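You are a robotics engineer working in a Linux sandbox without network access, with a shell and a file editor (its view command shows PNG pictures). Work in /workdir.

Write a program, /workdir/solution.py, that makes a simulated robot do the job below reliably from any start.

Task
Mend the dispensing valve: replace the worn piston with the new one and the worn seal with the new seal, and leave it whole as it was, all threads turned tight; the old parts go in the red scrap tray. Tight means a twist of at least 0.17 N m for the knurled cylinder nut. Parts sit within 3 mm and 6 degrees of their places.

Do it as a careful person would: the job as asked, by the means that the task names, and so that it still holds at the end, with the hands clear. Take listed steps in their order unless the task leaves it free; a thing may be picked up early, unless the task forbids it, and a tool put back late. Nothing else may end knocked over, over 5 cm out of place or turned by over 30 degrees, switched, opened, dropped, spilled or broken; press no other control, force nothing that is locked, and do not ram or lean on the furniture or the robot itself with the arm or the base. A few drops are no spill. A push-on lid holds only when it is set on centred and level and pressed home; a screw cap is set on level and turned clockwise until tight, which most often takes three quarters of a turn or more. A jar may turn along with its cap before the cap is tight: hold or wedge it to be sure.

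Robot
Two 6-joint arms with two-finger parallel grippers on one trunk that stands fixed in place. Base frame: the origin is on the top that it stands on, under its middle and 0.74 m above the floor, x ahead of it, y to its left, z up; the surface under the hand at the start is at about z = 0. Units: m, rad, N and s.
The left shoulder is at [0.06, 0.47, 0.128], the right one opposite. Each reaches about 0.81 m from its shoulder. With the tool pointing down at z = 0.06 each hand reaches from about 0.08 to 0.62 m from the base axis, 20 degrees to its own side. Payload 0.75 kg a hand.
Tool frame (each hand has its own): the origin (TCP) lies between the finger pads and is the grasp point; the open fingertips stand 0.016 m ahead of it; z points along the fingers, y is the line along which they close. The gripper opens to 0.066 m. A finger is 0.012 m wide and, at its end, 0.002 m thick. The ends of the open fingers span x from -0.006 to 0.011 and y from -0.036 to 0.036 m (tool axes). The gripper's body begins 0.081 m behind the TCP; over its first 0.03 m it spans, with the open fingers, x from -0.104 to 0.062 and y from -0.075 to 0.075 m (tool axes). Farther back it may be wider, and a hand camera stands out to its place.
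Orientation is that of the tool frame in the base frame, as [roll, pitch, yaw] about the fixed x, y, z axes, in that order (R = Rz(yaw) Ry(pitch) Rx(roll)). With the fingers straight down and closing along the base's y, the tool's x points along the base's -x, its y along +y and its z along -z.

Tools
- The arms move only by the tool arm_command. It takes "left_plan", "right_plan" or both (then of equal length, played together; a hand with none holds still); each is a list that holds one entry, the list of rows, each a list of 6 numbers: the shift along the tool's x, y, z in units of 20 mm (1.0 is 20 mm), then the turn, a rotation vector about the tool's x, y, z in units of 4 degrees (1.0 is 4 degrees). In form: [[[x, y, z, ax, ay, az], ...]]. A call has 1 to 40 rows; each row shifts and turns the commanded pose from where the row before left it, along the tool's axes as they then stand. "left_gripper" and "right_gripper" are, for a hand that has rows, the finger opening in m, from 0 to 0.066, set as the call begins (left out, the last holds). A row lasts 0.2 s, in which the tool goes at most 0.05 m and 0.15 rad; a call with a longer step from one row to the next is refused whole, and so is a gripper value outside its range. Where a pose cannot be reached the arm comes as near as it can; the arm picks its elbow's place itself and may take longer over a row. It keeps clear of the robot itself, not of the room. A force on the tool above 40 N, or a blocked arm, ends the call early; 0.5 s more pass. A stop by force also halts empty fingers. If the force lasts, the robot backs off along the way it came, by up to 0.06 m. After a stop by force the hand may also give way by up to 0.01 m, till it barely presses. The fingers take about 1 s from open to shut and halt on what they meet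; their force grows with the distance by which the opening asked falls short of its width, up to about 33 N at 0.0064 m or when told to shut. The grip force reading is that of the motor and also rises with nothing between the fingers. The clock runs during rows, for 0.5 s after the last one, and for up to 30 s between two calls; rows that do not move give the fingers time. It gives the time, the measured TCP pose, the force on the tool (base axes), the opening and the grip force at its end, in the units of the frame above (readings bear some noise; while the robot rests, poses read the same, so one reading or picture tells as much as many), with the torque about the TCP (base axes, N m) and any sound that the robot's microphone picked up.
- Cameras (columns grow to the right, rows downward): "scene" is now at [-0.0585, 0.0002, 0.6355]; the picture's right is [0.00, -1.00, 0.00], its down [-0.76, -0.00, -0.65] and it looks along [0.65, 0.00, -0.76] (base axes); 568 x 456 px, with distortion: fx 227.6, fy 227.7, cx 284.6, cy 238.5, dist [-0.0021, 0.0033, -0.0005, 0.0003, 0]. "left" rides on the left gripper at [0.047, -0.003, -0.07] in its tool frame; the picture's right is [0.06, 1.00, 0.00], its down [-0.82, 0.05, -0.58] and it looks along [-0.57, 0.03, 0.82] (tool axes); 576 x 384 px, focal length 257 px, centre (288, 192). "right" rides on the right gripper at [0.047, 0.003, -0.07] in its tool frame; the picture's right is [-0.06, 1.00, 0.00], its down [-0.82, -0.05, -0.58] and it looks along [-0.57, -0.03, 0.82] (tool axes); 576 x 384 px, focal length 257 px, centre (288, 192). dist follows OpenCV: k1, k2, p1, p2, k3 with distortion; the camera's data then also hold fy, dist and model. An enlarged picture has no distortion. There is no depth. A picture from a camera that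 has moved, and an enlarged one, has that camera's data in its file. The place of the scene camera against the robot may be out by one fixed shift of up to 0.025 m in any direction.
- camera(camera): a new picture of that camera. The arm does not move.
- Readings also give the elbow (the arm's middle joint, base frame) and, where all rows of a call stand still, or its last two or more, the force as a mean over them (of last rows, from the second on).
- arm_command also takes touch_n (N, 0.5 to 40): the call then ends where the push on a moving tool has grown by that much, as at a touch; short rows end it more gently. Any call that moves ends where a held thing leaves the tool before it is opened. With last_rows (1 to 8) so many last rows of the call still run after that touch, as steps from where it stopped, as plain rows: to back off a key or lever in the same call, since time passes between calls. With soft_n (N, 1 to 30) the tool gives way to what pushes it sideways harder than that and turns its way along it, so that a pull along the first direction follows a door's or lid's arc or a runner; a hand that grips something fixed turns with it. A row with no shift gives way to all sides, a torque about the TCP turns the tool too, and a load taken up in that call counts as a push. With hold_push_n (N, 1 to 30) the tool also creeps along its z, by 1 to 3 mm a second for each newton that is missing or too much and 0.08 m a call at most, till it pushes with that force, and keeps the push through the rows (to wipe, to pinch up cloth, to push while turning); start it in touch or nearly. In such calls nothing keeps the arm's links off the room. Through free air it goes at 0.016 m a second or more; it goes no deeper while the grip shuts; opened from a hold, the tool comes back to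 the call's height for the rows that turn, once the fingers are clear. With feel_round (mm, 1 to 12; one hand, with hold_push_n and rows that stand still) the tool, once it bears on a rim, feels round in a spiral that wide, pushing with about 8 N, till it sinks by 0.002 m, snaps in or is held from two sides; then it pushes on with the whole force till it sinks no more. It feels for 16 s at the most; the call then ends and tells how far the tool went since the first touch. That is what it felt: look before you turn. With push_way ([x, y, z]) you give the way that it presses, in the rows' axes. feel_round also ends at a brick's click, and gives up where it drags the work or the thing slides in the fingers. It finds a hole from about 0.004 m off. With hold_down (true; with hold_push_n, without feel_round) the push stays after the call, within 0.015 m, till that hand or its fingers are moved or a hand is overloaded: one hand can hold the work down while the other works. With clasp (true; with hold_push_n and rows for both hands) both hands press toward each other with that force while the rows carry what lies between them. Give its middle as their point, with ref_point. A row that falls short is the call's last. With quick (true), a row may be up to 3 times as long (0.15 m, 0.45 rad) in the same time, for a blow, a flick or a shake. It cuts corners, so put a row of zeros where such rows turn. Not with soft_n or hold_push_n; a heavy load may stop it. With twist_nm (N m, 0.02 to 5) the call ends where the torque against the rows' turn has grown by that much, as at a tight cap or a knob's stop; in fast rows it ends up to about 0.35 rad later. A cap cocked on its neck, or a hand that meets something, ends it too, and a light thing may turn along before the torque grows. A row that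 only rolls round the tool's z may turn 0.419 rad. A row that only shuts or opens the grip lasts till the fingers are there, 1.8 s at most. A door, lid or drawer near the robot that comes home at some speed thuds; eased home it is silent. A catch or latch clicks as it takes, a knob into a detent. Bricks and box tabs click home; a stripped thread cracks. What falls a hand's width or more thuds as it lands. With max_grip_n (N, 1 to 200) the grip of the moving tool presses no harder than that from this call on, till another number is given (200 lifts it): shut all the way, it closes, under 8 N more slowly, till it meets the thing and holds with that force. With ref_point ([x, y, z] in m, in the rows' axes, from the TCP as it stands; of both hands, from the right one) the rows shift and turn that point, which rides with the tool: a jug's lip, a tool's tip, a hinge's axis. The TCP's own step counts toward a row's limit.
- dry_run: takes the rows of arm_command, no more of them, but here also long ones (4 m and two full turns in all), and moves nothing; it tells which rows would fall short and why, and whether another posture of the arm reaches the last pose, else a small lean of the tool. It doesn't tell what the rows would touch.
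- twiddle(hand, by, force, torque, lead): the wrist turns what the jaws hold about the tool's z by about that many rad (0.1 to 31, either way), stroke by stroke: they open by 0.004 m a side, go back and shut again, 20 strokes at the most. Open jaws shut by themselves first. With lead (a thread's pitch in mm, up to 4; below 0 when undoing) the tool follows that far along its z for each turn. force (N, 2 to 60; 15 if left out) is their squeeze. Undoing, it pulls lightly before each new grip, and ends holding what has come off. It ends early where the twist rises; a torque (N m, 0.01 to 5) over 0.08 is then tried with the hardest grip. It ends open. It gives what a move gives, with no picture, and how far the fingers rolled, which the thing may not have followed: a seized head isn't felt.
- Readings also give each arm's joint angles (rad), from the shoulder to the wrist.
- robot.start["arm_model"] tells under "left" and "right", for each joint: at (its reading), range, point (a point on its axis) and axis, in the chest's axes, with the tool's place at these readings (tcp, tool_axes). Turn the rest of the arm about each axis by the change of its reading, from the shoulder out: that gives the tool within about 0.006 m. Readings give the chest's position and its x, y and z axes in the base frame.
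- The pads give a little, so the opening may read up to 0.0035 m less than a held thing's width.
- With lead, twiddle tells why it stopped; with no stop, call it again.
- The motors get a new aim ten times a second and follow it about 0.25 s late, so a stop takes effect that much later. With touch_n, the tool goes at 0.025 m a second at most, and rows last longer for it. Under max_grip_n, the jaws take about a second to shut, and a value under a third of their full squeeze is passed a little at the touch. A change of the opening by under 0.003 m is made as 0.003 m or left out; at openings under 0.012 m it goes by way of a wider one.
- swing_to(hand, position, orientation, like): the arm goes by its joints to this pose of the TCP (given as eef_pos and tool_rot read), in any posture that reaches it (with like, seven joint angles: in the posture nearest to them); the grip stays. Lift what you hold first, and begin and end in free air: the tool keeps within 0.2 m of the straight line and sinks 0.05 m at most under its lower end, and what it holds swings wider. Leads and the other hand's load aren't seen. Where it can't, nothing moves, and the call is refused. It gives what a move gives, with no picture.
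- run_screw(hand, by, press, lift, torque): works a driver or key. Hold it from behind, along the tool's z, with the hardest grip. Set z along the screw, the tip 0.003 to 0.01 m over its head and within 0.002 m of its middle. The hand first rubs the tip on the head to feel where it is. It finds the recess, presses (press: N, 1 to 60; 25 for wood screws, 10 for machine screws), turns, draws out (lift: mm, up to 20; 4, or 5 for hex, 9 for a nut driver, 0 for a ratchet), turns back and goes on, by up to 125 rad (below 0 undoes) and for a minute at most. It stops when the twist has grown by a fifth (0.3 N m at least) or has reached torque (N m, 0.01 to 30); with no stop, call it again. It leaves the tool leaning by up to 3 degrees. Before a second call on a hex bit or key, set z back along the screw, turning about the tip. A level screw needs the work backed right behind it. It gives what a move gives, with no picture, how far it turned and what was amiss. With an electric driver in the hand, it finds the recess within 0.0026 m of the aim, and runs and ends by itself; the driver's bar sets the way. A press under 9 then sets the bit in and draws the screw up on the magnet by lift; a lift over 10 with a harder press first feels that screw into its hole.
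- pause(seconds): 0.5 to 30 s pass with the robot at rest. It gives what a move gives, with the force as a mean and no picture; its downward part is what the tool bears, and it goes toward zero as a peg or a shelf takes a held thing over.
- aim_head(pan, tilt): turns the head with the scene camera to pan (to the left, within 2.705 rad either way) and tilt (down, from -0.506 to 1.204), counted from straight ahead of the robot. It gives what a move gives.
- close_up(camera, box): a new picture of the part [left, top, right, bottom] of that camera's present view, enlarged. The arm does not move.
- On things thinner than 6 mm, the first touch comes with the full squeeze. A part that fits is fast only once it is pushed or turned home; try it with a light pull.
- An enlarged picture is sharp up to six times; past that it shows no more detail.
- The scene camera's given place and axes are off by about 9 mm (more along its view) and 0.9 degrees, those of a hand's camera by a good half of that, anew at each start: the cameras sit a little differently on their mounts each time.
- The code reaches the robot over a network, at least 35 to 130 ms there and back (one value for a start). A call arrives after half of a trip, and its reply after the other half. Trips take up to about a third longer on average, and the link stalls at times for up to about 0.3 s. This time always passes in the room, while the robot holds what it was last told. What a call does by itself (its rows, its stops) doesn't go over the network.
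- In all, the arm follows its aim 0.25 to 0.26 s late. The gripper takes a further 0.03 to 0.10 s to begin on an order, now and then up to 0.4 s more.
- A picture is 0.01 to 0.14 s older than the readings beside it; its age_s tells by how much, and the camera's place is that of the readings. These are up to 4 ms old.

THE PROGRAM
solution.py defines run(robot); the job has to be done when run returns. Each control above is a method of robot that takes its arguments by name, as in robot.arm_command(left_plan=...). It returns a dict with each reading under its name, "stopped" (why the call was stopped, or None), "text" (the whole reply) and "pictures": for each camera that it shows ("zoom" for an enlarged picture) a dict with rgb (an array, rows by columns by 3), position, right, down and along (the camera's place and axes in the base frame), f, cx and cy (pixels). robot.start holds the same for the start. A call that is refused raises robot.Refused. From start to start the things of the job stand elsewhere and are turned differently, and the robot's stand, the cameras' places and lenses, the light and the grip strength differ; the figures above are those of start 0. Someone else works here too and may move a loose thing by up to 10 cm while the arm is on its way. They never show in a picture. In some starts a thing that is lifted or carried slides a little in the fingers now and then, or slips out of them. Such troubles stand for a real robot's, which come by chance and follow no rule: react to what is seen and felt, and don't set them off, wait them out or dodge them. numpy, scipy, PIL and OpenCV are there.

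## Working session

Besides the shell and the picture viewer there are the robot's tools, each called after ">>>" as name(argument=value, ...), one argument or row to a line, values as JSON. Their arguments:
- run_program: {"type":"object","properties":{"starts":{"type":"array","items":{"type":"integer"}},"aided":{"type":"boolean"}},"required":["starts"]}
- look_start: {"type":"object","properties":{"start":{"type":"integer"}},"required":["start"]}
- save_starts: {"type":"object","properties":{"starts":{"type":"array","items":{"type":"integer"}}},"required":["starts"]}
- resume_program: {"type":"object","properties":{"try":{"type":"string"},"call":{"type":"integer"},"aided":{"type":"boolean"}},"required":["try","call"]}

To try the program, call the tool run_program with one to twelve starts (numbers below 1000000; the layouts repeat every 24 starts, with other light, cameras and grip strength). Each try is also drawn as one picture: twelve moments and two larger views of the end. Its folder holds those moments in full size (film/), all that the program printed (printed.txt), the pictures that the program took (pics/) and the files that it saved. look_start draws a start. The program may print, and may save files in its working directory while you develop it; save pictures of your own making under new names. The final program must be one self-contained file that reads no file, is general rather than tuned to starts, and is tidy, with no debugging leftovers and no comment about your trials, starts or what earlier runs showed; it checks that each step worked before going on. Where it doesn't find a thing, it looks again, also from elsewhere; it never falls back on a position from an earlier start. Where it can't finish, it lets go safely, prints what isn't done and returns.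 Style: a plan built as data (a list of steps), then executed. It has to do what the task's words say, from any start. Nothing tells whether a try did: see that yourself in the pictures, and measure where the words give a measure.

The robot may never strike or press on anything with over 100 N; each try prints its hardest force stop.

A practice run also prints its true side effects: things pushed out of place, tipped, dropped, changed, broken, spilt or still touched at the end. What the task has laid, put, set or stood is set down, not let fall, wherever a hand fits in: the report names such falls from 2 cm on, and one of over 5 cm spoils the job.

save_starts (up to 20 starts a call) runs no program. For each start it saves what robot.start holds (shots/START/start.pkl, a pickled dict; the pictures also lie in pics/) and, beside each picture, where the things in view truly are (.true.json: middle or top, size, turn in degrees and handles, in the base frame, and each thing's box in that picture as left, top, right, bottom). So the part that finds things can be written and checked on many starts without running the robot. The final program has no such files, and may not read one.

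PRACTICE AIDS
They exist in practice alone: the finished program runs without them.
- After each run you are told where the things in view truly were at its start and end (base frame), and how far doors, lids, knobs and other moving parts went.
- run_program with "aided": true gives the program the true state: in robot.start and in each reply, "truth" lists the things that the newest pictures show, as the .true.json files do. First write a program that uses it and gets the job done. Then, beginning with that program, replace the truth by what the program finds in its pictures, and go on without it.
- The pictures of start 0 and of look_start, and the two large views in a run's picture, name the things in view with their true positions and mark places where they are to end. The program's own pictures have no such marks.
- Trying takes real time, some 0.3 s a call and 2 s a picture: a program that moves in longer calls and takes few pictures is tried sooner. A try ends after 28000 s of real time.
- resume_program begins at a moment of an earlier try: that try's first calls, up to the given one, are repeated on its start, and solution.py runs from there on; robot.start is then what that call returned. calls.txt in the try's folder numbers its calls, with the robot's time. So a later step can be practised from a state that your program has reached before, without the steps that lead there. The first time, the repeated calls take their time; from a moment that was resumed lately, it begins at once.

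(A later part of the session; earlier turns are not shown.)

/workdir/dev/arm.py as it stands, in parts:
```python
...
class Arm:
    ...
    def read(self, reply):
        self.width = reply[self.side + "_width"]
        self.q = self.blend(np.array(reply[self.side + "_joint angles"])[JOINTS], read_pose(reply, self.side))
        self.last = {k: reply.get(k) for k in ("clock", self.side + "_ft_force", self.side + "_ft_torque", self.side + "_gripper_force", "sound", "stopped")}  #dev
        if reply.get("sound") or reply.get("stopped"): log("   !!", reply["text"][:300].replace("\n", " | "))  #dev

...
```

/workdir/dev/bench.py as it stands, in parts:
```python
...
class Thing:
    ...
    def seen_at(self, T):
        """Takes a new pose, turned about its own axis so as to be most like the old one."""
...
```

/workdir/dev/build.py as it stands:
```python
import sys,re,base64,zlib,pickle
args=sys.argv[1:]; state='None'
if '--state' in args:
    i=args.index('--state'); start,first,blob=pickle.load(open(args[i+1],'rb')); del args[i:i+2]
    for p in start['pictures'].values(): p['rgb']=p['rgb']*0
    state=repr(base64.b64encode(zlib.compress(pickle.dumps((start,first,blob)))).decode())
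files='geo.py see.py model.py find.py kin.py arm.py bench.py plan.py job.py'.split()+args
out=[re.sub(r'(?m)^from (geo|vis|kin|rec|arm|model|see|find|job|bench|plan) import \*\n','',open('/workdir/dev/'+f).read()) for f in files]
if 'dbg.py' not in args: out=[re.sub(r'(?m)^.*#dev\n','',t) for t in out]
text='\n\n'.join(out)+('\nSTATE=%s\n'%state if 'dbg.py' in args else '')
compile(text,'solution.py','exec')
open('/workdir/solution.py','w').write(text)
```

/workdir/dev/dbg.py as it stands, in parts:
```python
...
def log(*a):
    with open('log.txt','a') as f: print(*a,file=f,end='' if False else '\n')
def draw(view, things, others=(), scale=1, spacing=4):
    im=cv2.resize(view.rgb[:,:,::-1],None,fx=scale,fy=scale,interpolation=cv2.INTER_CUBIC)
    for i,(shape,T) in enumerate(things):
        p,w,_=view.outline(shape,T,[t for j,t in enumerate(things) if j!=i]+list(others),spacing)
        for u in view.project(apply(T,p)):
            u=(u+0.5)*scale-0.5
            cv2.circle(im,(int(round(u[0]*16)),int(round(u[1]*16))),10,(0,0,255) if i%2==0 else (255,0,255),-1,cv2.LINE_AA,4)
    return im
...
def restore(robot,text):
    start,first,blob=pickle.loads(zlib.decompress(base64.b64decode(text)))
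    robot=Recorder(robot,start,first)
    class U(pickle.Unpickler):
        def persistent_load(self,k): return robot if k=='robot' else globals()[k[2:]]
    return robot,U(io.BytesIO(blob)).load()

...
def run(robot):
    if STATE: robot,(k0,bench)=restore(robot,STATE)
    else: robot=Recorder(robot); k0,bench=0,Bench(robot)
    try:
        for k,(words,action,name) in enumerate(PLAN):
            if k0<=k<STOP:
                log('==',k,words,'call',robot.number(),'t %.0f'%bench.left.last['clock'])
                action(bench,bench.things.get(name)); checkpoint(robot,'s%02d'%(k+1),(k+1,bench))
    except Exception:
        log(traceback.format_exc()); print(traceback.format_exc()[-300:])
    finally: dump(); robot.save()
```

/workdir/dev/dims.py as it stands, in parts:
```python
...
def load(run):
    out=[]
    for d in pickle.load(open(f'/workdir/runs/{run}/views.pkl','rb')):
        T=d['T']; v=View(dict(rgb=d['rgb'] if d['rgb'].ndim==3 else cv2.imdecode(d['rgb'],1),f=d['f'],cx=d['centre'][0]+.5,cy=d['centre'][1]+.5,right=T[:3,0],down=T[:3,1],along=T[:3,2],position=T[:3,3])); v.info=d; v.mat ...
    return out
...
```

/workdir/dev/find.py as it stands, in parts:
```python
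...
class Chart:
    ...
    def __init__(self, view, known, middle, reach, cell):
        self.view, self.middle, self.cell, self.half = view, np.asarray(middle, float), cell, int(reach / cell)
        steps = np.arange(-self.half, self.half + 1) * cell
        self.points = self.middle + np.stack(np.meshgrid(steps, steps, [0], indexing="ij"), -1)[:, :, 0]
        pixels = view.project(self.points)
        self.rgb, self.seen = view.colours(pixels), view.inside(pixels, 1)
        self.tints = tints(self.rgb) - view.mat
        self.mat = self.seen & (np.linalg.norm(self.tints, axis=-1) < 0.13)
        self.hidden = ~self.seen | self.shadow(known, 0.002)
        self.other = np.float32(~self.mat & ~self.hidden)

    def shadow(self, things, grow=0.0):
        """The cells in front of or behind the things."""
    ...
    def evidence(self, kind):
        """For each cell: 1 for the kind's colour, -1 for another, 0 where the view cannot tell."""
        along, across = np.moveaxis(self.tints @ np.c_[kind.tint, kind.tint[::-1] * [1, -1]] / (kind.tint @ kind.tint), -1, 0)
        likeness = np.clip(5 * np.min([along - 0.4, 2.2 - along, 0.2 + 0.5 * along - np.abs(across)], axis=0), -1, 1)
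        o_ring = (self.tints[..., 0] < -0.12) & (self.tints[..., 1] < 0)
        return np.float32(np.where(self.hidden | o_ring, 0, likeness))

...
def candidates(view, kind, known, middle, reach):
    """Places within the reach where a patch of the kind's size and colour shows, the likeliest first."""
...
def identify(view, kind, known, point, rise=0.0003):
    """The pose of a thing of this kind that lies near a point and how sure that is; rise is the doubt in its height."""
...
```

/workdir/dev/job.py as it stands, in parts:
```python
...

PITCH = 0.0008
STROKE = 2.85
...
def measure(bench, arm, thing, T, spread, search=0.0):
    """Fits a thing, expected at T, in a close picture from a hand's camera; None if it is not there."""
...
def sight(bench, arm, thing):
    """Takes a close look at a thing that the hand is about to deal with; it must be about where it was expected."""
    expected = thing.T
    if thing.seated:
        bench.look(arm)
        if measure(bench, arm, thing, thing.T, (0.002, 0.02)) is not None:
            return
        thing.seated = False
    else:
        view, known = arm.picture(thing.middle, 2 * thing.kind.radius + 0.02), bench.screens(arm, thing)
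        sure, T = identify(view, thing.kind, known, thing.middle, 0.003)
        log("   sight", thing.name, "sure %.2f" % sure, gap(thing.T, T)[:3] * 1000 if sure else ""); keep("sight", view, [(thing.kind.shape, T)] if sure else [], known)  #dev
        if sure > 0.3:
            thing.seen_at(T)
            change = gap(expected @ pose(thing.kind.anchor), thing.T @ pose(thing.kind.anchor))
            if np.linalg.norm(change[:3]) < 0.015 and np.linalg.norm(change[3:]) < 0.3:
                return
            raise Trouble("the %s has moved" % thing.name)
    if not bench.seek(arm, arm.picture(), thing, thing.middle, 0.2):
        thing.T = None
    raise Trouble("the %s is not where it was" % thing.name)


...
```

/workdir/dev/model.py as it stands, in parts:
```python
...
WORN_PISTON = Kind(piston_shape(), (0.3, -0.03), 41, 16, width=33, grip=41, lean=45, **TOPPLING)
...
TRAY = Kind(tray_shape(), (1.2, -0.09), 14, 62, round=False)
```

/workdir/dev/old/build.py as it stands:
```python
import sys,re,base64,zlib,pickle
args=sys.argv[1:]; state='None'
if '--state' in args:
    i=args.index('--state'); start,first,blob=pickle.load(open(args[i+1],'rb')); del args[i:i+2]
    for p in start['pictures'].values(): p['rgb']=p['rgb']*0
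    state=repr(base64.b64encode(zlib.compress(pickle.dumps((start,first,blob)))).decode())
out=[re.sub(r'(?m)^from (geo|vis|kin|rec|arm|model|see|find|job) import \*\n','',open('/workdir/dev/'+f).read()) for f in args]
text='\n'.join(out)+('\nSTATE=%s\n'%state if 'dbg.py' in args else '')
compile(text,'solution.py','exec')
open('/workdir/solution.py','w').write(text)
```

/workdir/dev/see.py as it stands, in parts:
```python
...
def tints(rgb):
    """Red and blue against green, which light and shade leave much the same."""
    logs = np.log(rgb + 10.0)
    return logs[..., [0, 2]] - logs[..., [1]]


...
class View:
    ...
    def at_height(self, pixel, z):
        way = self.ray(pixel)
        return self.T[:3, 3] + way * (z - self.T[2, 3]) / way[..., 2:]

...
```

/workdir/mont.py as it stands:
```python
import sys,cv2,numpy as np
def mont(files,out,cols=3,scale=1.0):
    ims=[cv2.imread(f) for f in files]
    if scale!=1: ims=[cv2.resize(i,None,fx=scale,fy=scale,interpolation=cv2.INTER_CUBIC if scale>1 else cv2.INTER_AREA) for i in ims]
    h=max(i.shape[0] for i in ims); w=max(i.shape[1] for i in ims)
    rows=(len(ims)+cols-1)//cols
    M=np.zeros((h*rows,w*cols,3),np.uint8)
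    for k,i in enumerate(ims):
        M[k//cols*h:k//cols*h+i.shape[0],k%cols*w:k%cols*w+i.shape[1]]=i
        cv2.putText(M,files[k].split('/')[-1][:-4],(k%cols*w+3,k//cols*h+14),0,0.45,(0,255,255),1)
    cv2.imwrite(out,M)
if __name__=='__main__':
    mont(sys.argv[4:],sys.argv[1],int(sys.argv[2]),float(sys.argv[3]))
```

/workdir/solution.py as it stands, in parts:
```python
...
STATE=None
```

```bash
cd /workdir; grep -v '^      \[d' runs/019_start8/log.txt | grep -v "guess tilt" | cut -c1-200 | sed -n '1,400p' | awk 'NR>12' | head -230
```

```text
   travel t 20 miss [-0.7  -0.61 -2.37  4.85 -0.59  2.89] q [ 1.27  0.05  1.55 -0.25  1.47  1.22]
   look share 0.93 n 245 [ 0.09  0.14 -1.57 -2.43 -2.34  0.55]
   travel t 25 miss [ 1.2   0.34 -3.55  7.12  3.07  1.25] q [ 0.9  -0.02  1.62  0.27  1.39 -0.91]
   look share 0.88 n 248 [-0.31  0.19  0.41  6.03 -0.93  1.93]
== 2 take off the left nut call 25 t 25
   travel t 30 miss [-0.3  -0.74  1.55 -0.2  -1.65 -5.14] q [1.03 0.12 1.56 0.04 1.5  0.01]
   look share 0.94 n 267 [ 0.08  0.37 -0.31 -2.39  3.16 -0.57]
   measure left nut share 0.93 n 179 [ 0.04 -0.14 -0.18 -4.06 -4.67  0.  ]
    move t 33 miss [ 0.67  0.11 -0.24 -3.29 -0.69  1.79] w 0.0343 F [1.3, -1.9, 1.6]
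   look share 0.87 n 318 [ 0.26 -0.04 -0.35 -0.91  0.61 -0.37]
    move t 39 miss [-0.25 -0.06 -4.16  0.98  1.56  0.09] w 0.0205 F [-4.3, 5.8, -19.5]
   stroke [ -0.18  29.55 142.39] at 142.9 pulled 0.8
    move t 46 miss [ 0.26 -0.22  1.1  -4.14  5.31 -0.52] w 0.0305 F [-0.4, 0.1, -1.0]
   measure left nut share 0.86 n 184 [ 0.11 -0.35  0.96 -0.98  8.09 -0.01]
    move t 54 miss [ 0.05  0.44 -3.43  5.75  0.17  3.  ] w 0.0205 F [-1.9, 3.4, -9.7]
   stroke [ -0.34  29.1  144.98] at 143.6 pulled 1.6
    move t 61 miss [ 0.52 -0.64  0.6  -1.04 -5.07 -0.6 ] w 0.0305 F [-2.0, 2.1, -1.0]
   measure left nut share 0.86 n 184 [ 0.14  0.23  0.67  6.34  9.14 -0.01]
    move t 68 miss [-0.07  0.36 -3.34  3.64  3.13  0.73] w 0.0203 F [-2.9, 5.1, -15.5]
   stroke [ -0.08  28.03 144.77] at 144.3 pulled 1.7
    move t 75 miss [ 0.56  0.39  0.39 -0.52  1.79  0.47] w 0.0302 F [0.7, 0.0, -0.5]
   measure left nut share 0.89 n 185 [ 0.1  -0.13  1.04  3.86  7.84  0.  ]
    move t 82 miss [ 0.03  0.68 -3.64  4.84  1.2   0.61] w 0.0205 F [1.5, -1.6, -9.1]
   stroke [ -0.26  28.9  145.5 ] at 145.0 pulled 1.4
    move t 89 miss [-0.45  0.64 -0.02  3.6   0.84 -1.41] w 0.0305 F [-1.3, 1.0, -0.2]
   measure left nut share 0.84 n 186 [ 0.4  -0.14  1.65  0.1   2.04  0.  ]
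    move t 96 miss [ 0.01  0.3  -4.44  3.02  2.11  0.96] w 0.0205 F [-3.4, 5.2, -15.3]
   stroke [ -0.42  29.37 145.8 ] at 145.8 pulled 0.6
    move t 104 miss [ 0.34 -0.37 -0.01 -2.88 -1.25  4.26] w 0.0305 F [1.7, -3.4, 0.6]
   measure left nut share 0.85 n 185 [ 0.06 -0.14  1.6   3.61  6.42  0.  ]
    move t 111 miss [-0.16  0.75 -3.89  5.19  1.01  0.79] w 0.0205 F [-1.4, 4.4, -14.9]
   stroke [ -0.08  28.18 146.52] at 146.5 pulled 1.1
    move t 118 miss [ 0.66  0.17 -0.06  1.22  0.48 -2.07] w 0.0305 F [0.8, -2.6, 2.8]
   measure left nut share 0.88 n 186 [ 0.48 -0.33  1.67  3.37  3.75  0.  ]
    move t 125 miss [-0.17  0.61 -3.92  4.72  0.86  0.25] w 0.0205 F [-2.4, 4.5, -12.3]
   stroke [ -0.15  28.76 147.03] at 147.2 pulled 1.1
    move t 132 miss [-0.04 -0.34  0.42  0.51 -1.73 -3.76] w 0.0305 F [2.0, -2.8, -0.2]
   measure left nut share 0.86 n 185 [ 0.14 -0.01  1.65  3.27 10.67 -0.  ]
    move t 139 miss [-0.52 -0.39 -0.91  1.75  1.35  0.1 ] w 0.0208 F [-0.8, 1.7, -4.1]
   stroke [ -0.41  28.84 148.02] at 147.9 pulled 4.1
    move t 142 miss [ 0.59 -0.31 -2.4   5.02  1.35  0.78] w 0.0208 F [2.7, -3.1, -2.0]
   measure left nut share 0.92 n 146 [-0.17  0.37  1.62 -0.35 25.72  0.25]
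   travel t 149 miss [-0.98 -0.24  0.02 -0.37 -0.65  1.54] q [ 0.84 -0.01  2.21  0.06  0.96  0.84]
   measure left nut share 0.97 n 131 [  0.57  -0.1   -0.75 -13.89   4.77  -0.01]
    move t 152 miss [ 0.2   0.03  1.63 -2.17 -1.67  0.73] w 0.0208 F [-3.9, 3.6, 2.9]
    move t 156 miss [ 1.36  0.15  0.94  0.44 -2.99  1.72] w 0.0348 F [3.3, -2.0, -2.6]
   sight left nut sure 0.93 [ 0.42  0.14 -0.73]
== 3 take off the right nut call 92 t 156
   travel t 164 miss [ 0.56 -0.31 -2.02  5.92  4.42  0.5 ] q [ 1.1   0.29  1.31  0.04  1.58 -0.19]
   look share 0.93 n 111 [ 0.37 -0.39 -0.33  0.2   1.01 -5.12]
   measure right nut share 0.93 n 179 [ 0.02 -0.24 -0.63 -5.8   4.75 -0.01]
    move t 167 miss [-0.76 -0.77  0.49 -4.17  0.38 -4.52] w 0.0348 F [-1.6, 0.0, 0.8]
   look share 0.80 n 125 [-0.07 -0.04 -0.53 -6.04  1.53 -1.27]
    move t 172 miss [-0.   -0.07 -4.9   0.14  1.29  1.34] w 0.0203 F [-3.9, 5.9, -17.4]
   stroke [ -0.19 -29.2  142.41] at 142.9 pulled 0.1
   measure right nut share 0.90 n 179 [-0.21 -0.27 -0.9   2.8   8.76 -0.01]
    move t 185 miss [-0.09 -0.01 -4.8   2.23  0.71  0.37] w 0.0205 F [-2.8, 8.8, -18.3]
   stroke [ -0.2  -29.17 143.49] at 143.6 pulled 0.2
   measure right nut share 0.88 n 182 [-0.04 -0.21 -0.7  -1.15  9.79 -0.01]
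    move t 198 miss [ 0.01 -0.03 -4.79  0.44  0.04 -1.54] w 0.0205 F [-1.9, 4.8, -15.8]
   stroke [ -0.21 -29.68 144.4 ] at 144.3 pulled 0.2
   measure right nut share 0.83 n 183 [ 0.18 -0.56  0.08 -6.16  5.45  0.  ]
    move t 210 miss [ 0.02 -0.02 -4.82  1.97  0.7  -0.  ] w 0.0203 F [-4.1, 9.1, -17.9]
   stroke [ -0.39 -29.9  145.52] at 145.1 pulled 0.2
   measure right nut share 0.85 n 183 [ 0.13 -0.57  0.25 -4.12  7.04 -0.  ]
    move t 222 miss [-0.1   0.01 -4.96  1.09  0.35 -0.1 ] w 0.0203 F [-1.3, 3.5, -13.1]
   stroke [ -0.29 -30.21 145.65] at 145.8 pulled 0.0
    move t 229 miss [-0.08 -1.03  0.15 -1.55 -2.83 -1.69] w 0.0302 F [2.0, -3.6, 0.3]
   measure right nut share 0.86 n 183 [ 0.11 -0.74  0.41 -4.16 10.75 -0.  ]
    move t 237 miss [-0.07  0.08 -4.87  0.77  2.36  0.1 ] w 0.0205 F [-4.5, 8.4, -16.8]
   stroke [ -0.11 -30.08 146.85] at 146.5 pulled 0.1
   measure right nut share 0.84 n 185 [ 0.25 -0.61  0.9  -7.    5.13  0.  ]
    move t 249 miss [-0.01 -0.04 -4.88  0.82  1.14 -0.83] w 0.0208 F [-4.7, 7.5, -19.0]
   stroke [  0.08 -29.85 147.97] at 147.2 pulled 0.1
   measure right nut share 0.88 n 182 [-0.15 -0.36  0.13 -0.56  8.66 -0.  ]
    move t 262 miss [ 0.15  0.37 -1.31  3.47  0.85  1.82] w 0.0208 F [0.7, -1.7, -0.6]
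   stroke [ -0.27 -29.9  148.08] at 148.0 pulled 3.7
    move t 264 miss [-0.06  1.32 -5.39 13.01  4.96  0.3 ] w 0.0208 F [-2.4, 3.6, -6.3]
   measure right nut share 0.87 n 143 [-0.22  0.82  0.19  5.55 25.84  0.15]
   travel t 273 miss [-1.16  0.82  0.59 -2.69  3.38  5.63] q [ 1.3   0.05  2.12  0.05  1.02 -0.51]
   measure right nut share 0.94 n 135 [-0.23  0.01  0.22 13.78 48.24 -0.19]
    move t 277 miss [ 1.45 -1.02  2.08  0.31 -2.53  0.71] w 0.0208 F [1.6, -3.8, 10.9]
    move t 281 miss [ 0.25  0.8  -1.35  3.75 -3.09 -4.26] w 0.0348 F [-1.2, 3.2, -4.6]
   sight right nut sure 0.91 [ 0.39 -0.46 -0.31]
== 4 take off the cylinder call 153 t 281
   travel t 288 miss [ 1.72 -0.4  -0.6   4.81  3.16  1.12] q [ 1.07  0.22  1.51  0.03  1.45 -0.47]
   look share 0.92 n 153 [-0.    0.56  0.85  2.28 -0.47  2.64]
   measure cylinder share 0.95 n 226 [-0.04 -0.02 -0.08  1.17 -0.92 -1.58]
    move t 291 miss [-1.3  -0.78  0.69 -4.93 -0.73  0.97] w 0.0618 F [-1.0, 0.9, 0.1]
   look share 0.92 n 273 [-0.31  0.01 -0.15 -0.83 -0.72  0.74]
    move t 293 miss [ 0.65  1.43  0.04  2.51 -2.58 -0.12] w 0.0618 F [-3.1, 4.3, -0.9]
    move t 294 miss [-0.05  0.94 -0.46  2.09  2.93  1.94] w 0.0618 F [-3.2, 5.6, -2.1]
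    move t 300 miss [ 0.1  -0.87 -8.14 14.81  8.95 -2.66] w 0.0478 F [3.1, -6.0, -3.1]
   measure cylinder share 0.94 n 242 [  0.43   0.35   0.01 -10.13  -2.01   2.05]
   travel t 308 miss [-1.58  0.63 -1.3   0.71 -0.01 -3.86] q [ 0.73  0.15  1.9   0.03  1.12 -2.39]
   measure cylinder share 0.93 n 243 [ 0.29 -0.01 -0.12  0.2  -0.64 -0.13]
    move t 311 miss [-0.32 -0.48  1.82  0.14  3.17  4.08] w 0.0478 F [-2.7, 1.8, 1.2]
    move t 316 miss [ 1.48 -0.78  0.13  3.    0.41  3.68] w 0.0618 F [3.8, -2.6, -1.8]
   sight cylinder sure 0.91 [ 0.33  0.06 -0.33]
== 5 take off the spring call 171 t 316
   travel t 325 miss [ 0.26  0.16  2.51 -5.62  2.19  0.82] q [ 1.07  0.22  1.49  0.04  1.46 -0.22]
   look share 0.74 n 332 [ 0.04 -0.01  0.05  1.11 -0.66  1.35]
   measure spring share 0.99 n 125 [-0.19  0.66  1.22  3.09  0.77  0.  ]
    move t 328 miss [-1.32  0.53 -1.13  1.66 -2.37 -2.67] w 0.0338 F [-1.0, 0.1, 1.0]
   look share 0.81 n 358 [ 0.13  0.14  0.13 -0.22  0.7  -0.25]
    move t 330 miss [ 0.74  0.01 -1.49  3.68  3.23  0.61] w 0.0338 F [-1.1, 1.2, 0.2]
    move t 331 miss [-0.22 -0.51 -1.37  3.67  1.16  1.11] w 0.0338 F [3.4, -7.1, 0.5]
    move t 336 miss [-0.05  0.57 -0.79 -0.29  1.54  1.28] w 0.0194 F [-2.5, 5.1, -5.8]
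   measure spring share 0.71 n 75 [-0.88 -2.56 -2.12  0.07  1.87  0.  ]
   travel t 341 miss [  0.91  -1.26   3.82 -14.1   -6.38   0.83] q [ 1.12 -0.09  2.28  0.03  0.98 -0.43]
   measure spring share 0.82 n 77 [ 0.47  0.04 -0.37  1.04 -1.34  0.03]
    move t 344 miss [-1.55  0.18 -0.6   5.55  3.8  -3.39] w 0.0194 F [2.4, -3.9, 8.6]
    move t 349 miss [-1.19  1.65 -1.46  5.29  1.32  3.37] w 0.0335 F [0.7, 0.2, -3.2]
   sight spring sure 0.81 [2.04 2.92 2.47]
== 6 put the worn piston in the tray call 189 t 349
   travel t 357 miss [ 0.65 -0.48 -1.32  4.68 -0.68 -5.29] q [ 0.97 -0.12  2.11  0.29  0.71 -0.47]
   look share 0.79 n 363 [-0.19 -0.36 -0.58  0.94  0.22 -3.  ]
   measure worn piston share 0.82 n 479 [ 0.11  0.06  0.17 -0.24  0.93  0.  ]
    move t 360 miss [-0.33  0.74 -1.6   6.09  1.    0.72] w 0.0475 F [-0.2, 0.4, -0.6]
   look share 0.79 n 416 [-0.21 -0.28  0.06 -0.26 -1.78 -1.06]
    move t 362 miss [ 0.62 -0.28  0.83 -1.74 -1.3   0.27] w 0.0475 F [-0.3, 0.7, -4.2]
    move t 368 miss [-0.88  0.65 -1.08  1.53  3.17 -1.24] w 0.0321 F [0.4, -0.7, -2.3]
   measure worn piston share 0.77 n 509 [  0.66  -0.29  -0.38 -41.99 -13.22   0.17]
   travel t 378 miss [-0.97  0.39  0.56  5.43 -5.57  1.36] q [-0.16 -0.24  2.6   0.83  1.09  0.94]
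   sight tray sure 1.00 [ 0.74 -0.11 -0.45]
   measure worn piston share 0.71 n 512 [ 0.   -0.15  0.28 -4.71  0.13 -0.32]
    move t 381 miss [ 2.44 -0.13  1.82 -3.28 -9.05  0.  ] w 0.0321 F [0.6, 1.7, 6.0]
    move t 385 miss [  1.43   0.32   2.03   0.87 -12.35   3.56] w 0.0473 F [-1.4, -0.7, -3.8]
   sight worn piston sure 0.00 
   seek worn piston [145.31 237.13  25.  ] sure 0.20
   seek worn piston [-134.69  293.13   25.  ] sure 0.06
Traceback (most recent call last):
  File "solution.py", line 1711, in run
    action(bench,bench.things.get(name)); checkpoint(robot,'s%02d'%(k+1),(k+1,bench))
    ~~~~~~^^^^^^^^^^^^^^^^^^^^^^^^^^^^^^
  File "solution.py", line 1618, in scrap
    bring(bench, thing, tray_places, lambda arm: set_down(bench, arm, thing, tray_places(bench, thing), tray))
    ~~~~~^^^^^^^^^^^^^^^^^^^^^^^^^^^^^^^^^^^^^^^^^^^^^^^^^^^^^^^^^^^^^^^^^^^^^^^^^^^^^^^^^^^^^^^^^^^^^^^^^^^^^
  File "solution.py", line 1576, in bring
    final(way[0])
    ~~~~~^^^^^^^^
  File "solution.py", line 1618, in <lambda>
    bring(bench, thing, tray_places, lambda arm: set_down(bench, arm, thing, tray_places(bench, thing), tray))
                                                 ~~~~~~~~^^^^^^^^^^^^^^^^^^^^^^^^^^^^^^^^^^^^^^^^^^^^^^^^^^^^
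  File "solution.py", line 1455, in set_down
    sight(bench, arm, thing)
    ~~~~~^^^^^^^^^^^^^^^^^^^
  File "solution.py", line 1383, in sight
    raise Trouble("the %s is not where it was" % thing.name)
<run_path>.Trouble: the worn piston is not where it was
```

```bash
cd /workdir/dev; python3 - <<'EOF'
s=open('find.py').read()
s=s.replace('''        self.hidden = ~self.seen | self.shadow(known, 0.002)
        self.other = np.float32(~self.mat & ~self.hidden)
''','''        self.red = (self.tints[..., 0] > 0.75) & (np.abs(self.tints[..., 1] + 0.1) < 0.25)
        self.hidden = ~self.seen | self.shadow([thing for thing in known if thing[0] is not TRAY.shape], 0.002)
        self.other = np.float32(~self.mat & ~self.red & ~self.hidden)
''')
s=s.replace('''        o_ring = (self.tints''','''        likeness[self.red] = 1 if kind is TRAY else -1
        o_ring = (self.tints''')
open('find.py','w').write(s)
s=open('job.py').read()
s=s.replace("PITCH = 0.0008","PITCH = 0.001")
open('job.py','w').write(s)
s=open('build.py').read()
s=s.replace('''if '--state' in args:
    i=args.index('--state'); start,first,blob=pickle.load(open(args[i+1],'rb')); del args[i:i+2]
    for p in start['pictures'].values(): p['rgb']=p['rgb']*0
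    state=repr(base64.b64encode(zlib.compress(pickle.dumps((start,first,blob)))).decode())
''','''states={}
while '--state' in args:
    i=args.index('--state'); f=args[i+1]; start,first,blob=pickle.load(open(f,'rb')); del args[i:i+2]
    for p in start['pictures'].values(): p['rgb']=p['rgb']*0
    line=[l for l in open(f.rsplit('/',1)[0]+'/calls.txt') if l.split()[0]==str(first)][0]
    states[float(line.split()[1])]=base64.b64encode(zlib.compress(pickle.dumps((start,first,blob)))).decode()
    state=repr(states); print(f,line.strip())
''')
open('build.py','w').write(s)
s=open('dbg.py').read()
s=s.replace("robot,(k0,bench)=restore(robot,STATE)","robot,(k0,bench)=restore(robot,STATE[min(STATE,key=lambda t:abs(t-robot.start.get('clock',0)))])")
open('dbg.py','w').write(s)
EOF
cat > t17.py <<'EOF'
from dims import *
import builtins,time
builtins.log=lambda *a:print(*a)
from find import *
ims=[]
for run in ('019_start8','019_start4'):
  V=load(run); v=[v for v in V if v.info['tag']=='sight'][-1]
  p=v.at_height(v.centre,0.022); 
  c=candidates(v,WORN_PISTON,[],p,0.05); print(c)
  t=time.time(); sure,T=identify(v,WORN_PISTON,[],c[0],0.003); print(sure,time.time()-t,T[:3,2])
  ims.append(draw(v,[(WORN_PISTON.shape,T)]))
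cv2.imwrite('../pics/a.png',np.hstack(ims))
EOF
python3 t17.py; ls ../runs/019_start*/ck*
```

```text
[]
../runs/019_start4/ck_s01_17.pkl
../runs/019_start4/ck_s02_30.pkl
../runs/019_start4/ck_s03_102.pkl
../runs/019_start4/ck_s04_180.pkl
../runs/019_start4/ck_s05_198.pkl
../runs/019_start4/ck_s06_214.pkl
../runs/019_start8/ck_s01_14.pkl
../runs/019_start8/ck_s02_25.pkl
../runs/019_start8/ck_s03_92.pkl
../runs/019_start8/ck_s04_153.pkl
../runs/019_start8/ck_s05_171.pkl
../runs/019_start8/ck_s06_189.pklTraceback (most recent call last):
  File "/workdir/dev/t17.py", line 10, in <module>
    t=time.time(); sure,T=identify(v,WORN_PISTON,[],c[0],0.003); print(sure,time.time()-t,T[:3,2])
                                                    ~^^^
IndexError: index 0 is out of bounds for axis 0 with size 0
```

View /workdir/pics/a.png

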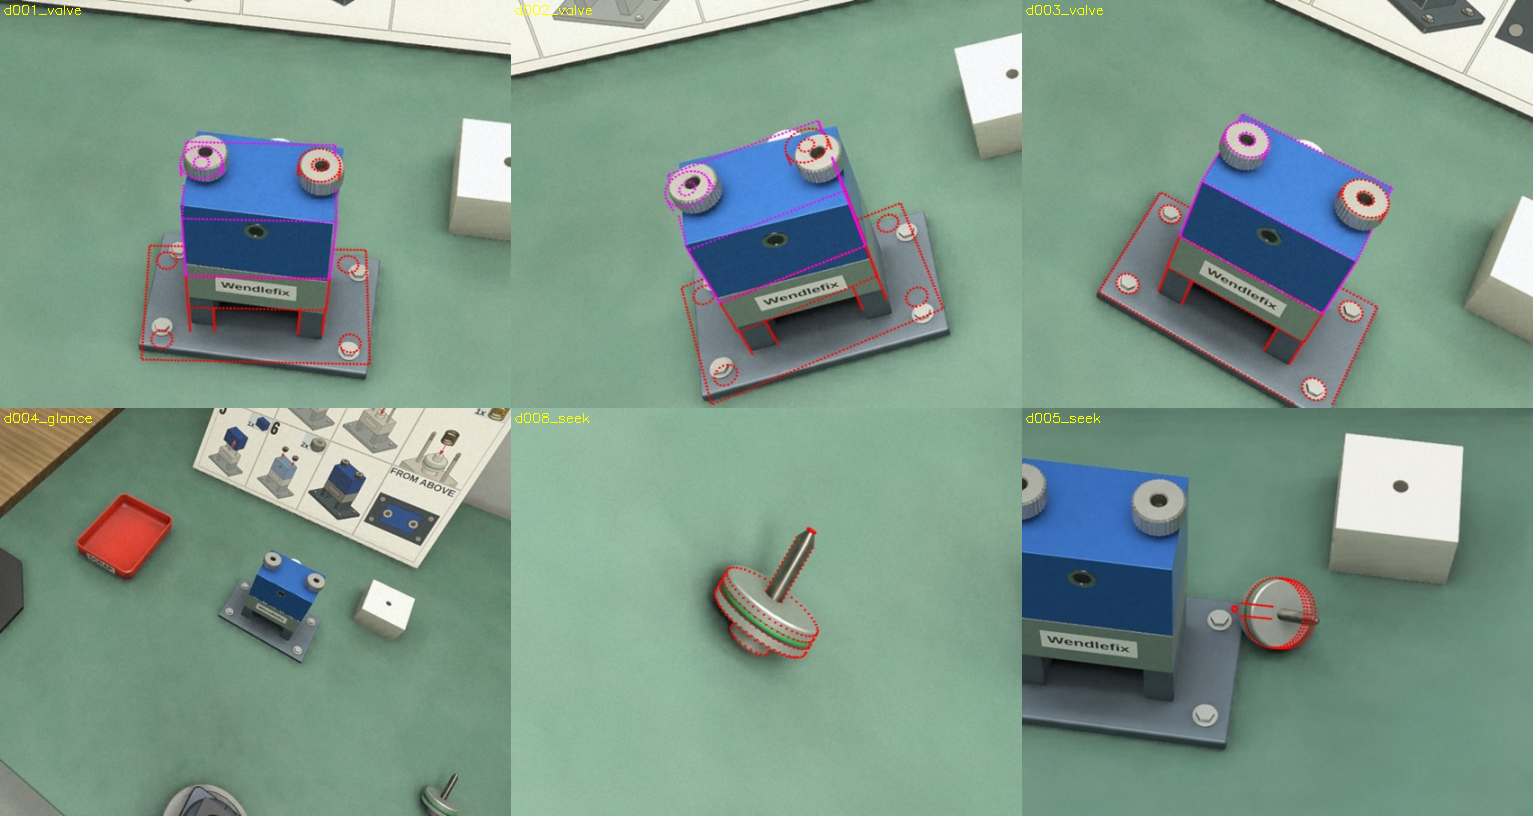

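```bash
cd /workdir/dev; cat > t17.py <<'EOF'
from dims import *
from find import *
ims=[]
for run in ('019_start8','019_start4'):
  V=load(run); v=[v for v in V if v.info['tag']=='sight'][-1]
  t=tints(v.smooth)-v.mat
  print(run,v.mat); print(t[40::75,40::100,0]); print(t[40::75,40::100,1])
  ims.append(v.rgb[:,:,::-1])
cv2.imwrite('../pics/a.png',np.hstack(ims))
EOF
python3 t17.py
```

```text
019_start8 [-0.29 -0.1 ]
[[1.42 1.43 1.65 1.86 1.9  1.72]
 [1.54 0.78 0.74 0.7  0.71 1.68]
 [1.58 0.77 0.56 0.67 0.75 1.68]
 [0.41 0.67 0.74 0.76 0.41 1.7 ]
 [0.54 0.79 0.73 0.76 0.66 0.2 ]]
[[-0.15 -0.07 -0.26 -0.23 -0.29 -0.26]
 [-0.23  0.07  0.09  0.09  0.09 -0.2 ]
 [-0.23  0.07 -0.05 -0.05  0.08 -0.22]
 [ 0.08  0.09  0.08  0.07  0.08 -0.23]
 [ 0.08  0.07  0.08  0.08  0.05  0.07]]
019_start4 [-0.26 -0.12]
[[1.53 1.11 1.39 1.63 1.75 1.65]
 [1.57 0.8  0.77 0.73 0.76 1.61]
 [1.59 0.79 0.5  0.56 0.78 1.65]
 [0.31 0.67 0.75 0.78 0.37 1.59]
 [0.45 0.81 0.75 0.77 0.61 0.22]]
[[-0.2   0.03 -0.08 -0.22 -0.24 -0.21]
 [-0.22  0.06  0.07  0.08  0.07 -0.21]
 [-0.23  0.06 -0.06 -0.05  0.07 -0.24]
 [ 0.08  0.07  0.08  0.07  0.08 -0.23]
 [ 0.08  0.07  0.08  0.08  0.04  0.08]]
```

View /workdir/pics/a.png

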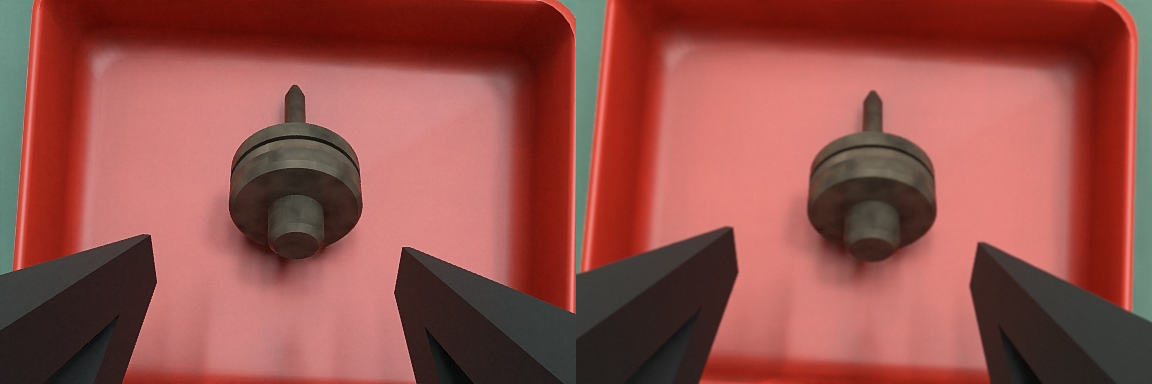

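```bash
cd /workdir/dev; python3 - <<'EOF'
s=open('find.py').read()
s=s.replace('''(self.tints[..., 0] > 0.75) & (np.abs(self.tints[..., 1] + 0.1) < 0.25)''','''(self.tints[..., 0] > 0.6) & (self.tints @ [0.4, 1] > 0.27)''')
open('find.py','w').write(s)
s=open('job.py').read()
s=s.replace('''        if sure > 0.3:
            thing.seen_at(T)''','''        if sure < 0.3:
            T = measure(bench, arm, thing, thing.T, (0.003, 0.05))
        if T is not None:
            thing.seen_at(T)''')
open('job.py','w').write(s)
EOF
cat > t17.py <<'EOF'
from dims import *
import builtins,time
builtins.log=lambda *a:print(*a)
from find import *
for run in ('019_start8','019_start4'):
  V=load(run); v=[v for v in V if v.info['tag']=='sight'][-1]
  p=v.at_height(v.centre,0.022); 
  c=candidates(v,WORN_PISTON,[],p,0.05); print(c)
  t=time.time(); sure,T=identify(v,WORN_PISTON,[],c[0],0.003); print(sure,time.time()-t,T[:3,2])
EOF
python3 t17.py | tail -12; python3 build.py dbg.py --state ../runs/019_start8/ck_s06_189.pkl --state ../runs/019_start4/ck_s06_214.pkl
```

```text
     guess tilt 66 score 0.55 share 0.71 n 372 colour 0.43 judged 1.00 sure 0.57 [ -4.98 268.28  19.37]
     guess tilt 180 score 0.53 share 0.20 n 239 colour 0.43 judged 1.00 sure 0.15 [ -4.82 267.27  16.67]
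     guess tilt 66 score 0.49 share 0.21 n 385 colour 0.33 judged 1.00 sure 0.12 [ -5.15 267.79  22.85]
     guess tilt 66 score 0.49 share 0.19 n 387 colour 0.33 judged 1.00 sure 0.11 [ -4.95 267.69  22.74]
     guess tilt 66 score 0.48 share 0.14 n 370 colour 0.44 judged 1.00 sure 0.08 [ -3.52 261.75  16.22]
     guess tilt 66 score 0.47 share 0.12 n 368 colour 0.39 judged 1.00 sure 0.07 [ -4.88 261.77  17.1 ]
     guess tilt 136 score 0.47 share 0.26 n 240 colour 0.35 judged 1.00 sure 0.14 [ -5.12 264.72  16.97]
     guess tilt 66 score 0.47 share 0.16 n 364 colour 0.37 judged 1.00 sure 0.09 [ -5.8  265.78  19.25]
     guess tilt 136 score 0.47 share 0.26 n 243 colour 0.36 judged 1.00 sure 0.14 [ -4.77 264.48  17.08]
     guess tilt 66 score 0.47 share 0.12 n 353 colour 0.43 judged 1.00 sure 0.07 [ -4.69 263.18  15.42]
     guess tilt 66 score 0.46 share 0.15 n 361 colour 0.47 judged 1.00 sure 0.09 [ -6.22 260.68  13.1 ]
0.5690819421655774 0.6953539848327637 [-0.04  0.91  0.4 ]
../runs/019_start8/ck_s06_189.pkl 189 348.8 s close_up
../runs/019_start4/ck_s06_214.pkl 214 372.1 s close_up
```

>>> resume_program(
  try="019_start8",
  call=189,
)

```text
start 8: the program ran to its end; ended at 425 s after 40 calls; force stops 0; side effects: none; picture: runs/020_start8/film.png
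truly, at the start (base frame, m): new seal middle [0.268, -0.01, 0.011], turned -147.0 degrees; new piston middle [0.205, -0.001, 0.029], turned -176.0 degrees; blue air cylinder middle [0.25, 0.1, 0.098], turned -90.0 degrees; knurled cylinder nut middle [0.25, 0.129, 0.131], turned -90.0 degrees; knurled cylinder nut middle [0.25, 0.071, 0.131], turned -90.0 degrees; scrap top [0.25, 0.365, 0.004], turned -90.0 degrees; red scrap tray middle [0.25, 0.365, 0.014], turned -90.0 degrees; manifold bar middle [0.222, -0.55, 0.035], turned -90.0 degrees; knurled coil nut middle [0.385, -0.416, 0.007], turned -90.0 degrees; blue valve coil middle [0.293, -0.335, 0.016], turned -90.0 degrees; knurled coil nut middle [0.385, -0.358, 0.007], turned -90.0 degrees; black valve coil middle [0.201, -0.335, 0.016], turned -90.0 degrees; valve island leaflet middle [0.559, -0.55, 0.133], turned -90.0 degrees; valve leaflet middle [0.53, 0.159, 0.133], turned -80.0 degrees; black valve coil middle [0.293, -0.273, 0.016], turned -90.0 degrees; knurled coil nut middle [0.385, -0.3, 0.007], turned -90.0 degrees
truly, at the end (base frame, m): new seal middle [0.268, -0.01, 0.011], turned -147.0 degrees; new piston middle [0.205, -0.001, 0.029], turned -176.0 degrees; yellow return spring middle [0.17, 0.223, 0.01], turned -105.0 degrees; blue air cylinder middle [0.33, 0.22, 0.026], turned -180.0 degrees; knurled cylinder nut middle [0.25, 0.24, 0.007], turned 113.0 degrees; knurled cylinder nut middle [0.132, 0.159, 0.007], turned 0.0 degrees; worn piston middle [0.252, 0.354, 0.017], turned 48.0 degrees; worn seal middle [0.217, 0.363, 0.015], turned 0.0 degrees; scrap top [0.251, 0.364, 0.004], turned -90.0 degrees; red scrap tray middle [0.251, 0.364, 0.014], turned -90.0 degrees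; manifold bar middle [0.222, -0.55, 0.035], turned -90.0 degrees; knurled coil nut middle [0.385, -0.416, 0.007], turned -90.0 degrees; blue valve coil middle [0.293, -0.335, 0.016], turned -90.0 degrees; knurled coil nut middle [0.385, -0.358, 0.007], turned -90.0 degrees; black valve coil middle [0.201, -0.335, 0.016], turned -90.0 degrees; valve island leaflet middle [0.559, -0.55, 0.133], turned -90.0 degrees
~~~~~~~^^^^^^^^^^^^^^^^^^^^^^^^^^^^^^^^^^^^^^^^^^^^^^^^^^^^
  File "solution.py", line 1459, in set_down
    sight(bench, arm, thing)
    ~~~~~^^^^^^^^^^^^^^^^^^^
  File "solution.py", line 1384, in sight
    raise Trouble("the %s has moved" % thing.name)
<run_path>.Trouble: the worn seal has moved
```

>>> resume_program(
  try="019_start4",
  call=214,
)

```text
start 4: the program ran to its end; ended at 407 s after 19 calls; force stops 0; side effects: none; picture: runs/021_start4/film.png
truly, at the start (base frame, m): new seal middle [0.26, -0.095, 0.011], turned -114.0 degrees; new piston middle [0.229, -0.01, 0.029], turned 167.0 degrees; blue air cylinder middle [0.3, 0.05, 0.098], turned -90.0 degrees; knurled cylinder nut middle [0.3, 0.079, 0.131], turned -90.0 degrees; knurled cylinder nut middle [0.3, 0.021, 0.131], turned -90.0 degrees; scrap top [0.3, 0.315, 0.004], turned -90.0 degrees; red scrap tray middle [0.3, 0.315, 0.014], turned -90.0 degrees; black valve coil middle [0.251, -0.385, 0.016], turned -90.0 degrees; blue valve coil middle [0.343, -0.385, 0.016], turned -90.0 degrees; manifold bar middle [0.272, -0.6, 0.035], turned -90.0 degrees; knurled coil nut middle [0.435, -0.466, 0.007], turned -90.0 degrees; blue valve coil middle [0.251, -0.323, 0.016], turned -90.0 degrees; black valve coil middle [0.343, -0.323, 0.016],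 turned -90.0 degrees; knurled coil nut middle [0.435, -0.408, 0.007], turned -90.0 degrees; knurled coil nut middle [0.435, -0.35, 0.007], turned -90.0 degrees; valve leaflet middle [0.599, 0.104, 0.133], turned -93.0 degrees
truly, at the end (base frame, m): new seal middle [0.26, -0.095, 0.011], turned -114.0 degrees; new piston middle [0.229, -0.01, 0.029], turned 167.0 degrees; yellow return spring middle [0.221, 0.172, 0.01], turned -104.0 degrees; blue air cylinder middle [0.123, 0.151, 0.026], turned -89.0 degrees; knurled cylinder nut middle [0.302, 0.19, 0.007], turned -65.0 degrees; knurled cylinder nut middle [0.382, 0.17, 0.007], turned 11.0 degrees; worn piston middle [0.289, 0.304, 0.017], turned 31.0 degrees; worn seal middle [0.3, 0.051, 0.073], turned -90.0 degrees; scrap top [0.3, 0.315, 0.004], turned -90.0 degrees; red scrap tray middle [0.3, 0.315, 0.014], turned -90.0 degrees; black valve coil middle [0.251, -0.385, 0.016], turned -90.0 degrees; blue valve coil middle [0.343, -0.385, 0.016], turned -90.0 degrees; manifold bar middle [0.272, -0.6, 0.035], turned -90.0 degrees; knurled coil nut middle [0.435, -0.466, 0.007], turned -90.0 degrees; blue valve coil middle [0.251, -0.323, 0.016], turned -90.0 degrees; black valve coil middle [0.343, -0.323, 0.016], turned -90.0 degrees
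~~~~~^^^^^^^^^^^^^^^^^^^^^^^^^^^^^^^^^^^^^^^^^^^^^^^^^^^^
  File "solution.py", line 1459, in set_down
    sight(bench, arm, thing)
    ~~~~~^^^^^^^^^^^^^^^^^^^
  File "solution.py", line 1384, in sight
    raise Trouble("the %s has moved" % thing.name)
<run_path>.Trouble: the worn piston has moved
```

```bash
cd /workdir; grep -v '^      \[d' runs/020_start8/log.txt | grep -v "guess tilt" | cut -c1-200 | tail -42 | head -30; grep -v '^      \[d' runs/021_start4/log.txt | grep -v "guess tilt" | cut -c1-200 | tail -20 | head -8; python3 mont.py pics/a.png 3 0.8 $(ls runs/020_start8/d*.jpg | tail -4) $(ls runs/021_start4/d*.jpg | tail -2)
```

```text
   travel t 378 miss [-0.27  0.22  0.5   1.61 -4.47  3.45] q [-0.14 -0.24  2.59  0.81  1.08  0.96]
   sight tray sure 0.95 [ 0.61  2.19 -0.65]
   measure worn piston share 0.71 n 512 [ 0.14 -0.01  0.04 -2.07  0.37 -0.84]
    move t 381 miss [ 1.62 -0.04  2.13 -2.02 -4.73  4.95] w 0.0324 F [-1.1, 0.5, 4.6]
    move t 385 miss [  1.13   0.84   1.63   4.48 -15.05   0.8 ] w 0.0473 F [-2.3, -0.9, -4.3]
   sight worn piston sure 0.59 [ 0.44 -0.03  0.15]
== 7 put the worn seal in the tray call 208 t 385
   travel t 399 miss [-0.43 -1.03 -4.46 14.7   6.7  -4.95] q [ 1.07  0.24  1.57  0.04  1.37 -0.48]
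   look share 0.85 n 273 [0.31 0.15 0.34 0.48 1.42 1.91]
   measure worn seal share 0.87 n 252 [ -0.04   2.48   4.     7.54 -21.72   0.02]
    move t 402 miss [ 0.41  0.95 -2.17  5.26  4.34  3.45] w 0.0351 F [-1.0, 0.5, 4.6]
   look share 0.84 n 277 [0.1  0.12 0.02 0.62 0.6  0.41]
    move t 404 miss [ 0.95  0.26 -2.   -2.77  0.65  3.71] w 0.0354 F [3.2, -7.2, -1.3]
    move t 406 miss [ 0.41 -1.01 -0.23 -2.35 -3.14  5.44] w 0.0354 F [5.3, -7.7, 0.7]
    move t 412 miss [-1.08  0.44 -2.49  2.36  1.84 -0.17] w 0.0205 F [0.2, -1.1, -2.7]
   measure worn seal share 0.91 n 271 [  0.4    2.38   3.6  -57.7   -6.21  -0.05]
   travel t 418 miss [-1.01  0.25  1.39 -2.96 -8.22  2.83] q [ 0.51 -0.35  2.51  0.08  1.06  0.51]
   sight tray sure 0.88 [ 3.12 -2.81 -0.68]
   measure worn seal share 0.90 n 258 [ 0.03  0.    0.01 -3.13 -3.89 -0.01]
    move t 421 miss [ 1.22 -0.55  4.73 -7.65 -8.59 -0.59] w 0.0205 F [-2.7, 4.4, 22.2]
    move t 425 miss [-0.17 -0.01  0.88 -2.88 -4.52 -1.05] w 0.0354 F [3.2, -2.8, -3.3]
   sight worn seal sure 0.79 [ 2.4   0.03 22.33]
Traceback (most recent call last):
  File "solution.py", line 1715, in run
    action(bench,bench.things.get(name)); checkpoint(robot,'s%02d'%(k+1),(k+1,bench))
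    ~~~~~~^^^^^^^^^^^^^^^^^^^^^^^^^^^^^^
  File "solution.py", line 1622, in scrap
    bring(bench, thing, tray_places, lambda arm: set_down(bench, arm, thing, tray_places(bench, thing), tray))
    ~~~~~^^^^^^^^^^^^^^^^^^^^^^^^^^^^^^^^^^^^^^^^^^^^^^^^^^^^^^^^^^^^^^^^^^^^^^^^^^^^^^^^^^^^^^^^^^^^^^^^^^^^^
  File "solution.py", line 1580, in bring
Traceback (most recent call last):
  File "solution.py", line 1715, in run
    action(bench,bench.things.get(name)); checkpoint(robot,'s%02d'%(k+1),(k+1,bench))
    ~~~~~~^^^^^^^^^^^^^^^^^^^^^^^^^^^^^^
  File "solution.py", line 1622, in scrap
    bring(bench, thing, tray_places, lambda arm: set_down(bench, arm, thing, tray_places(bench, thing), tray))
    ~~~~~^^^^^^^^^^^^^^^^^^^^^^^^^^^^^^^^^^^^^^^^^^^^^^^^^^^^^^^^^^^^^^^^^^^^^^^^^^^^^^^^^^^^^^^^^^^^^^^^^^^^^
  File "solution.py", line 1580, in bring
```

View /workdir/pics/a.png

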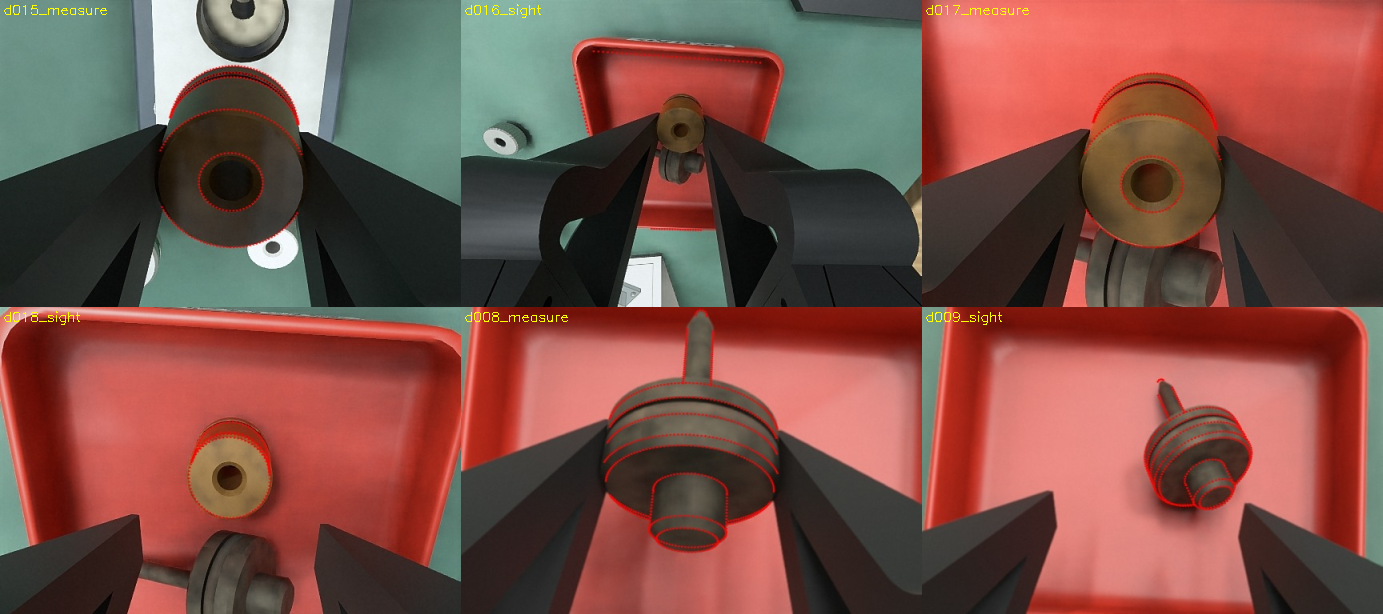

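```bash
cd /workdir; grep -A1 -E "(measure|sight) spring" runs/019_start8/log.txt runs/019_start4/log.txt | cut -c1-150; cd dev; cat > t17.py <<'EOF'
from dims import *
import re
ims=[]
for run in ('019_start8','019_start4'):
  V=load(run); L=open(f'../runs/{run}/log.txt').read()
  for n in re.findall(r'(?:measure|sight) spring.*\n\s+\[d(\d+)\]',L):
    v=V[int(n)-1]; ims.append(cv2.resize(cv2.convertScaleAbs(v.rgb[:,96:480,::-1],alpha=1.3),None,fx=1,fy=1))
cv2.imwrite('../pics/a.png',np.vstack([np.hstack(ims[:4]),np.hstack(ims[4:8])]))
EOF
python3 t17.py
```

```text
runs/019_start8/log.txt:   measure spring share 0.99 n 125 [-0.19  0.66  1.22  3.09  0.77  0.  ]
runs/019_start8/log.txt-      [d049]
--
runs/019_start8/log.txt:   measure spring share 0.71 n 75 [-0.88 -2.56 -2.12  0.07  1.87  0.  ]
runs/019_start8/log.txt-      [d051]
--
runs/019_start8/log.txt:   measure spring share 0.82 n 77 [ 0.47  0.04 -0.37  1.04 -1.34  0.03]
runs/019_start8/log.txt-      [d052]
--
runs/019_start8/log.txt:   sight spring sure 0.81 [2.04 2.92 2.47]
runs/019_start8/log.txt-      [d053]
--
runs/019_start4/log.txt:   measure spring share 0.98 n 125 [-0.22  0.77  1.33  2.61  0.3   0.  ]
runs/019_start4/log.txt-      [d062]
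--
runs/019_start4/log.txt:   measure spring share 0.86 n 44 [ 0.56  0.39  0.13 -0.89  5.55 -0.01]
runs/019_start4/log.txt-      [d064]
--
runs/019_start4/log.txt:   measure spring share 0.98 n 43 [ 0.03 -0.41 -0.96 -0.02  4.14 -0.03]
runs/019_start4/log.txt-      [d065]
--
runs/019_start4/log.txt:   sight spring sure 0.78 [0.94 1.13 2.99]
runs/019_start4/log.txt-      [d066]
```

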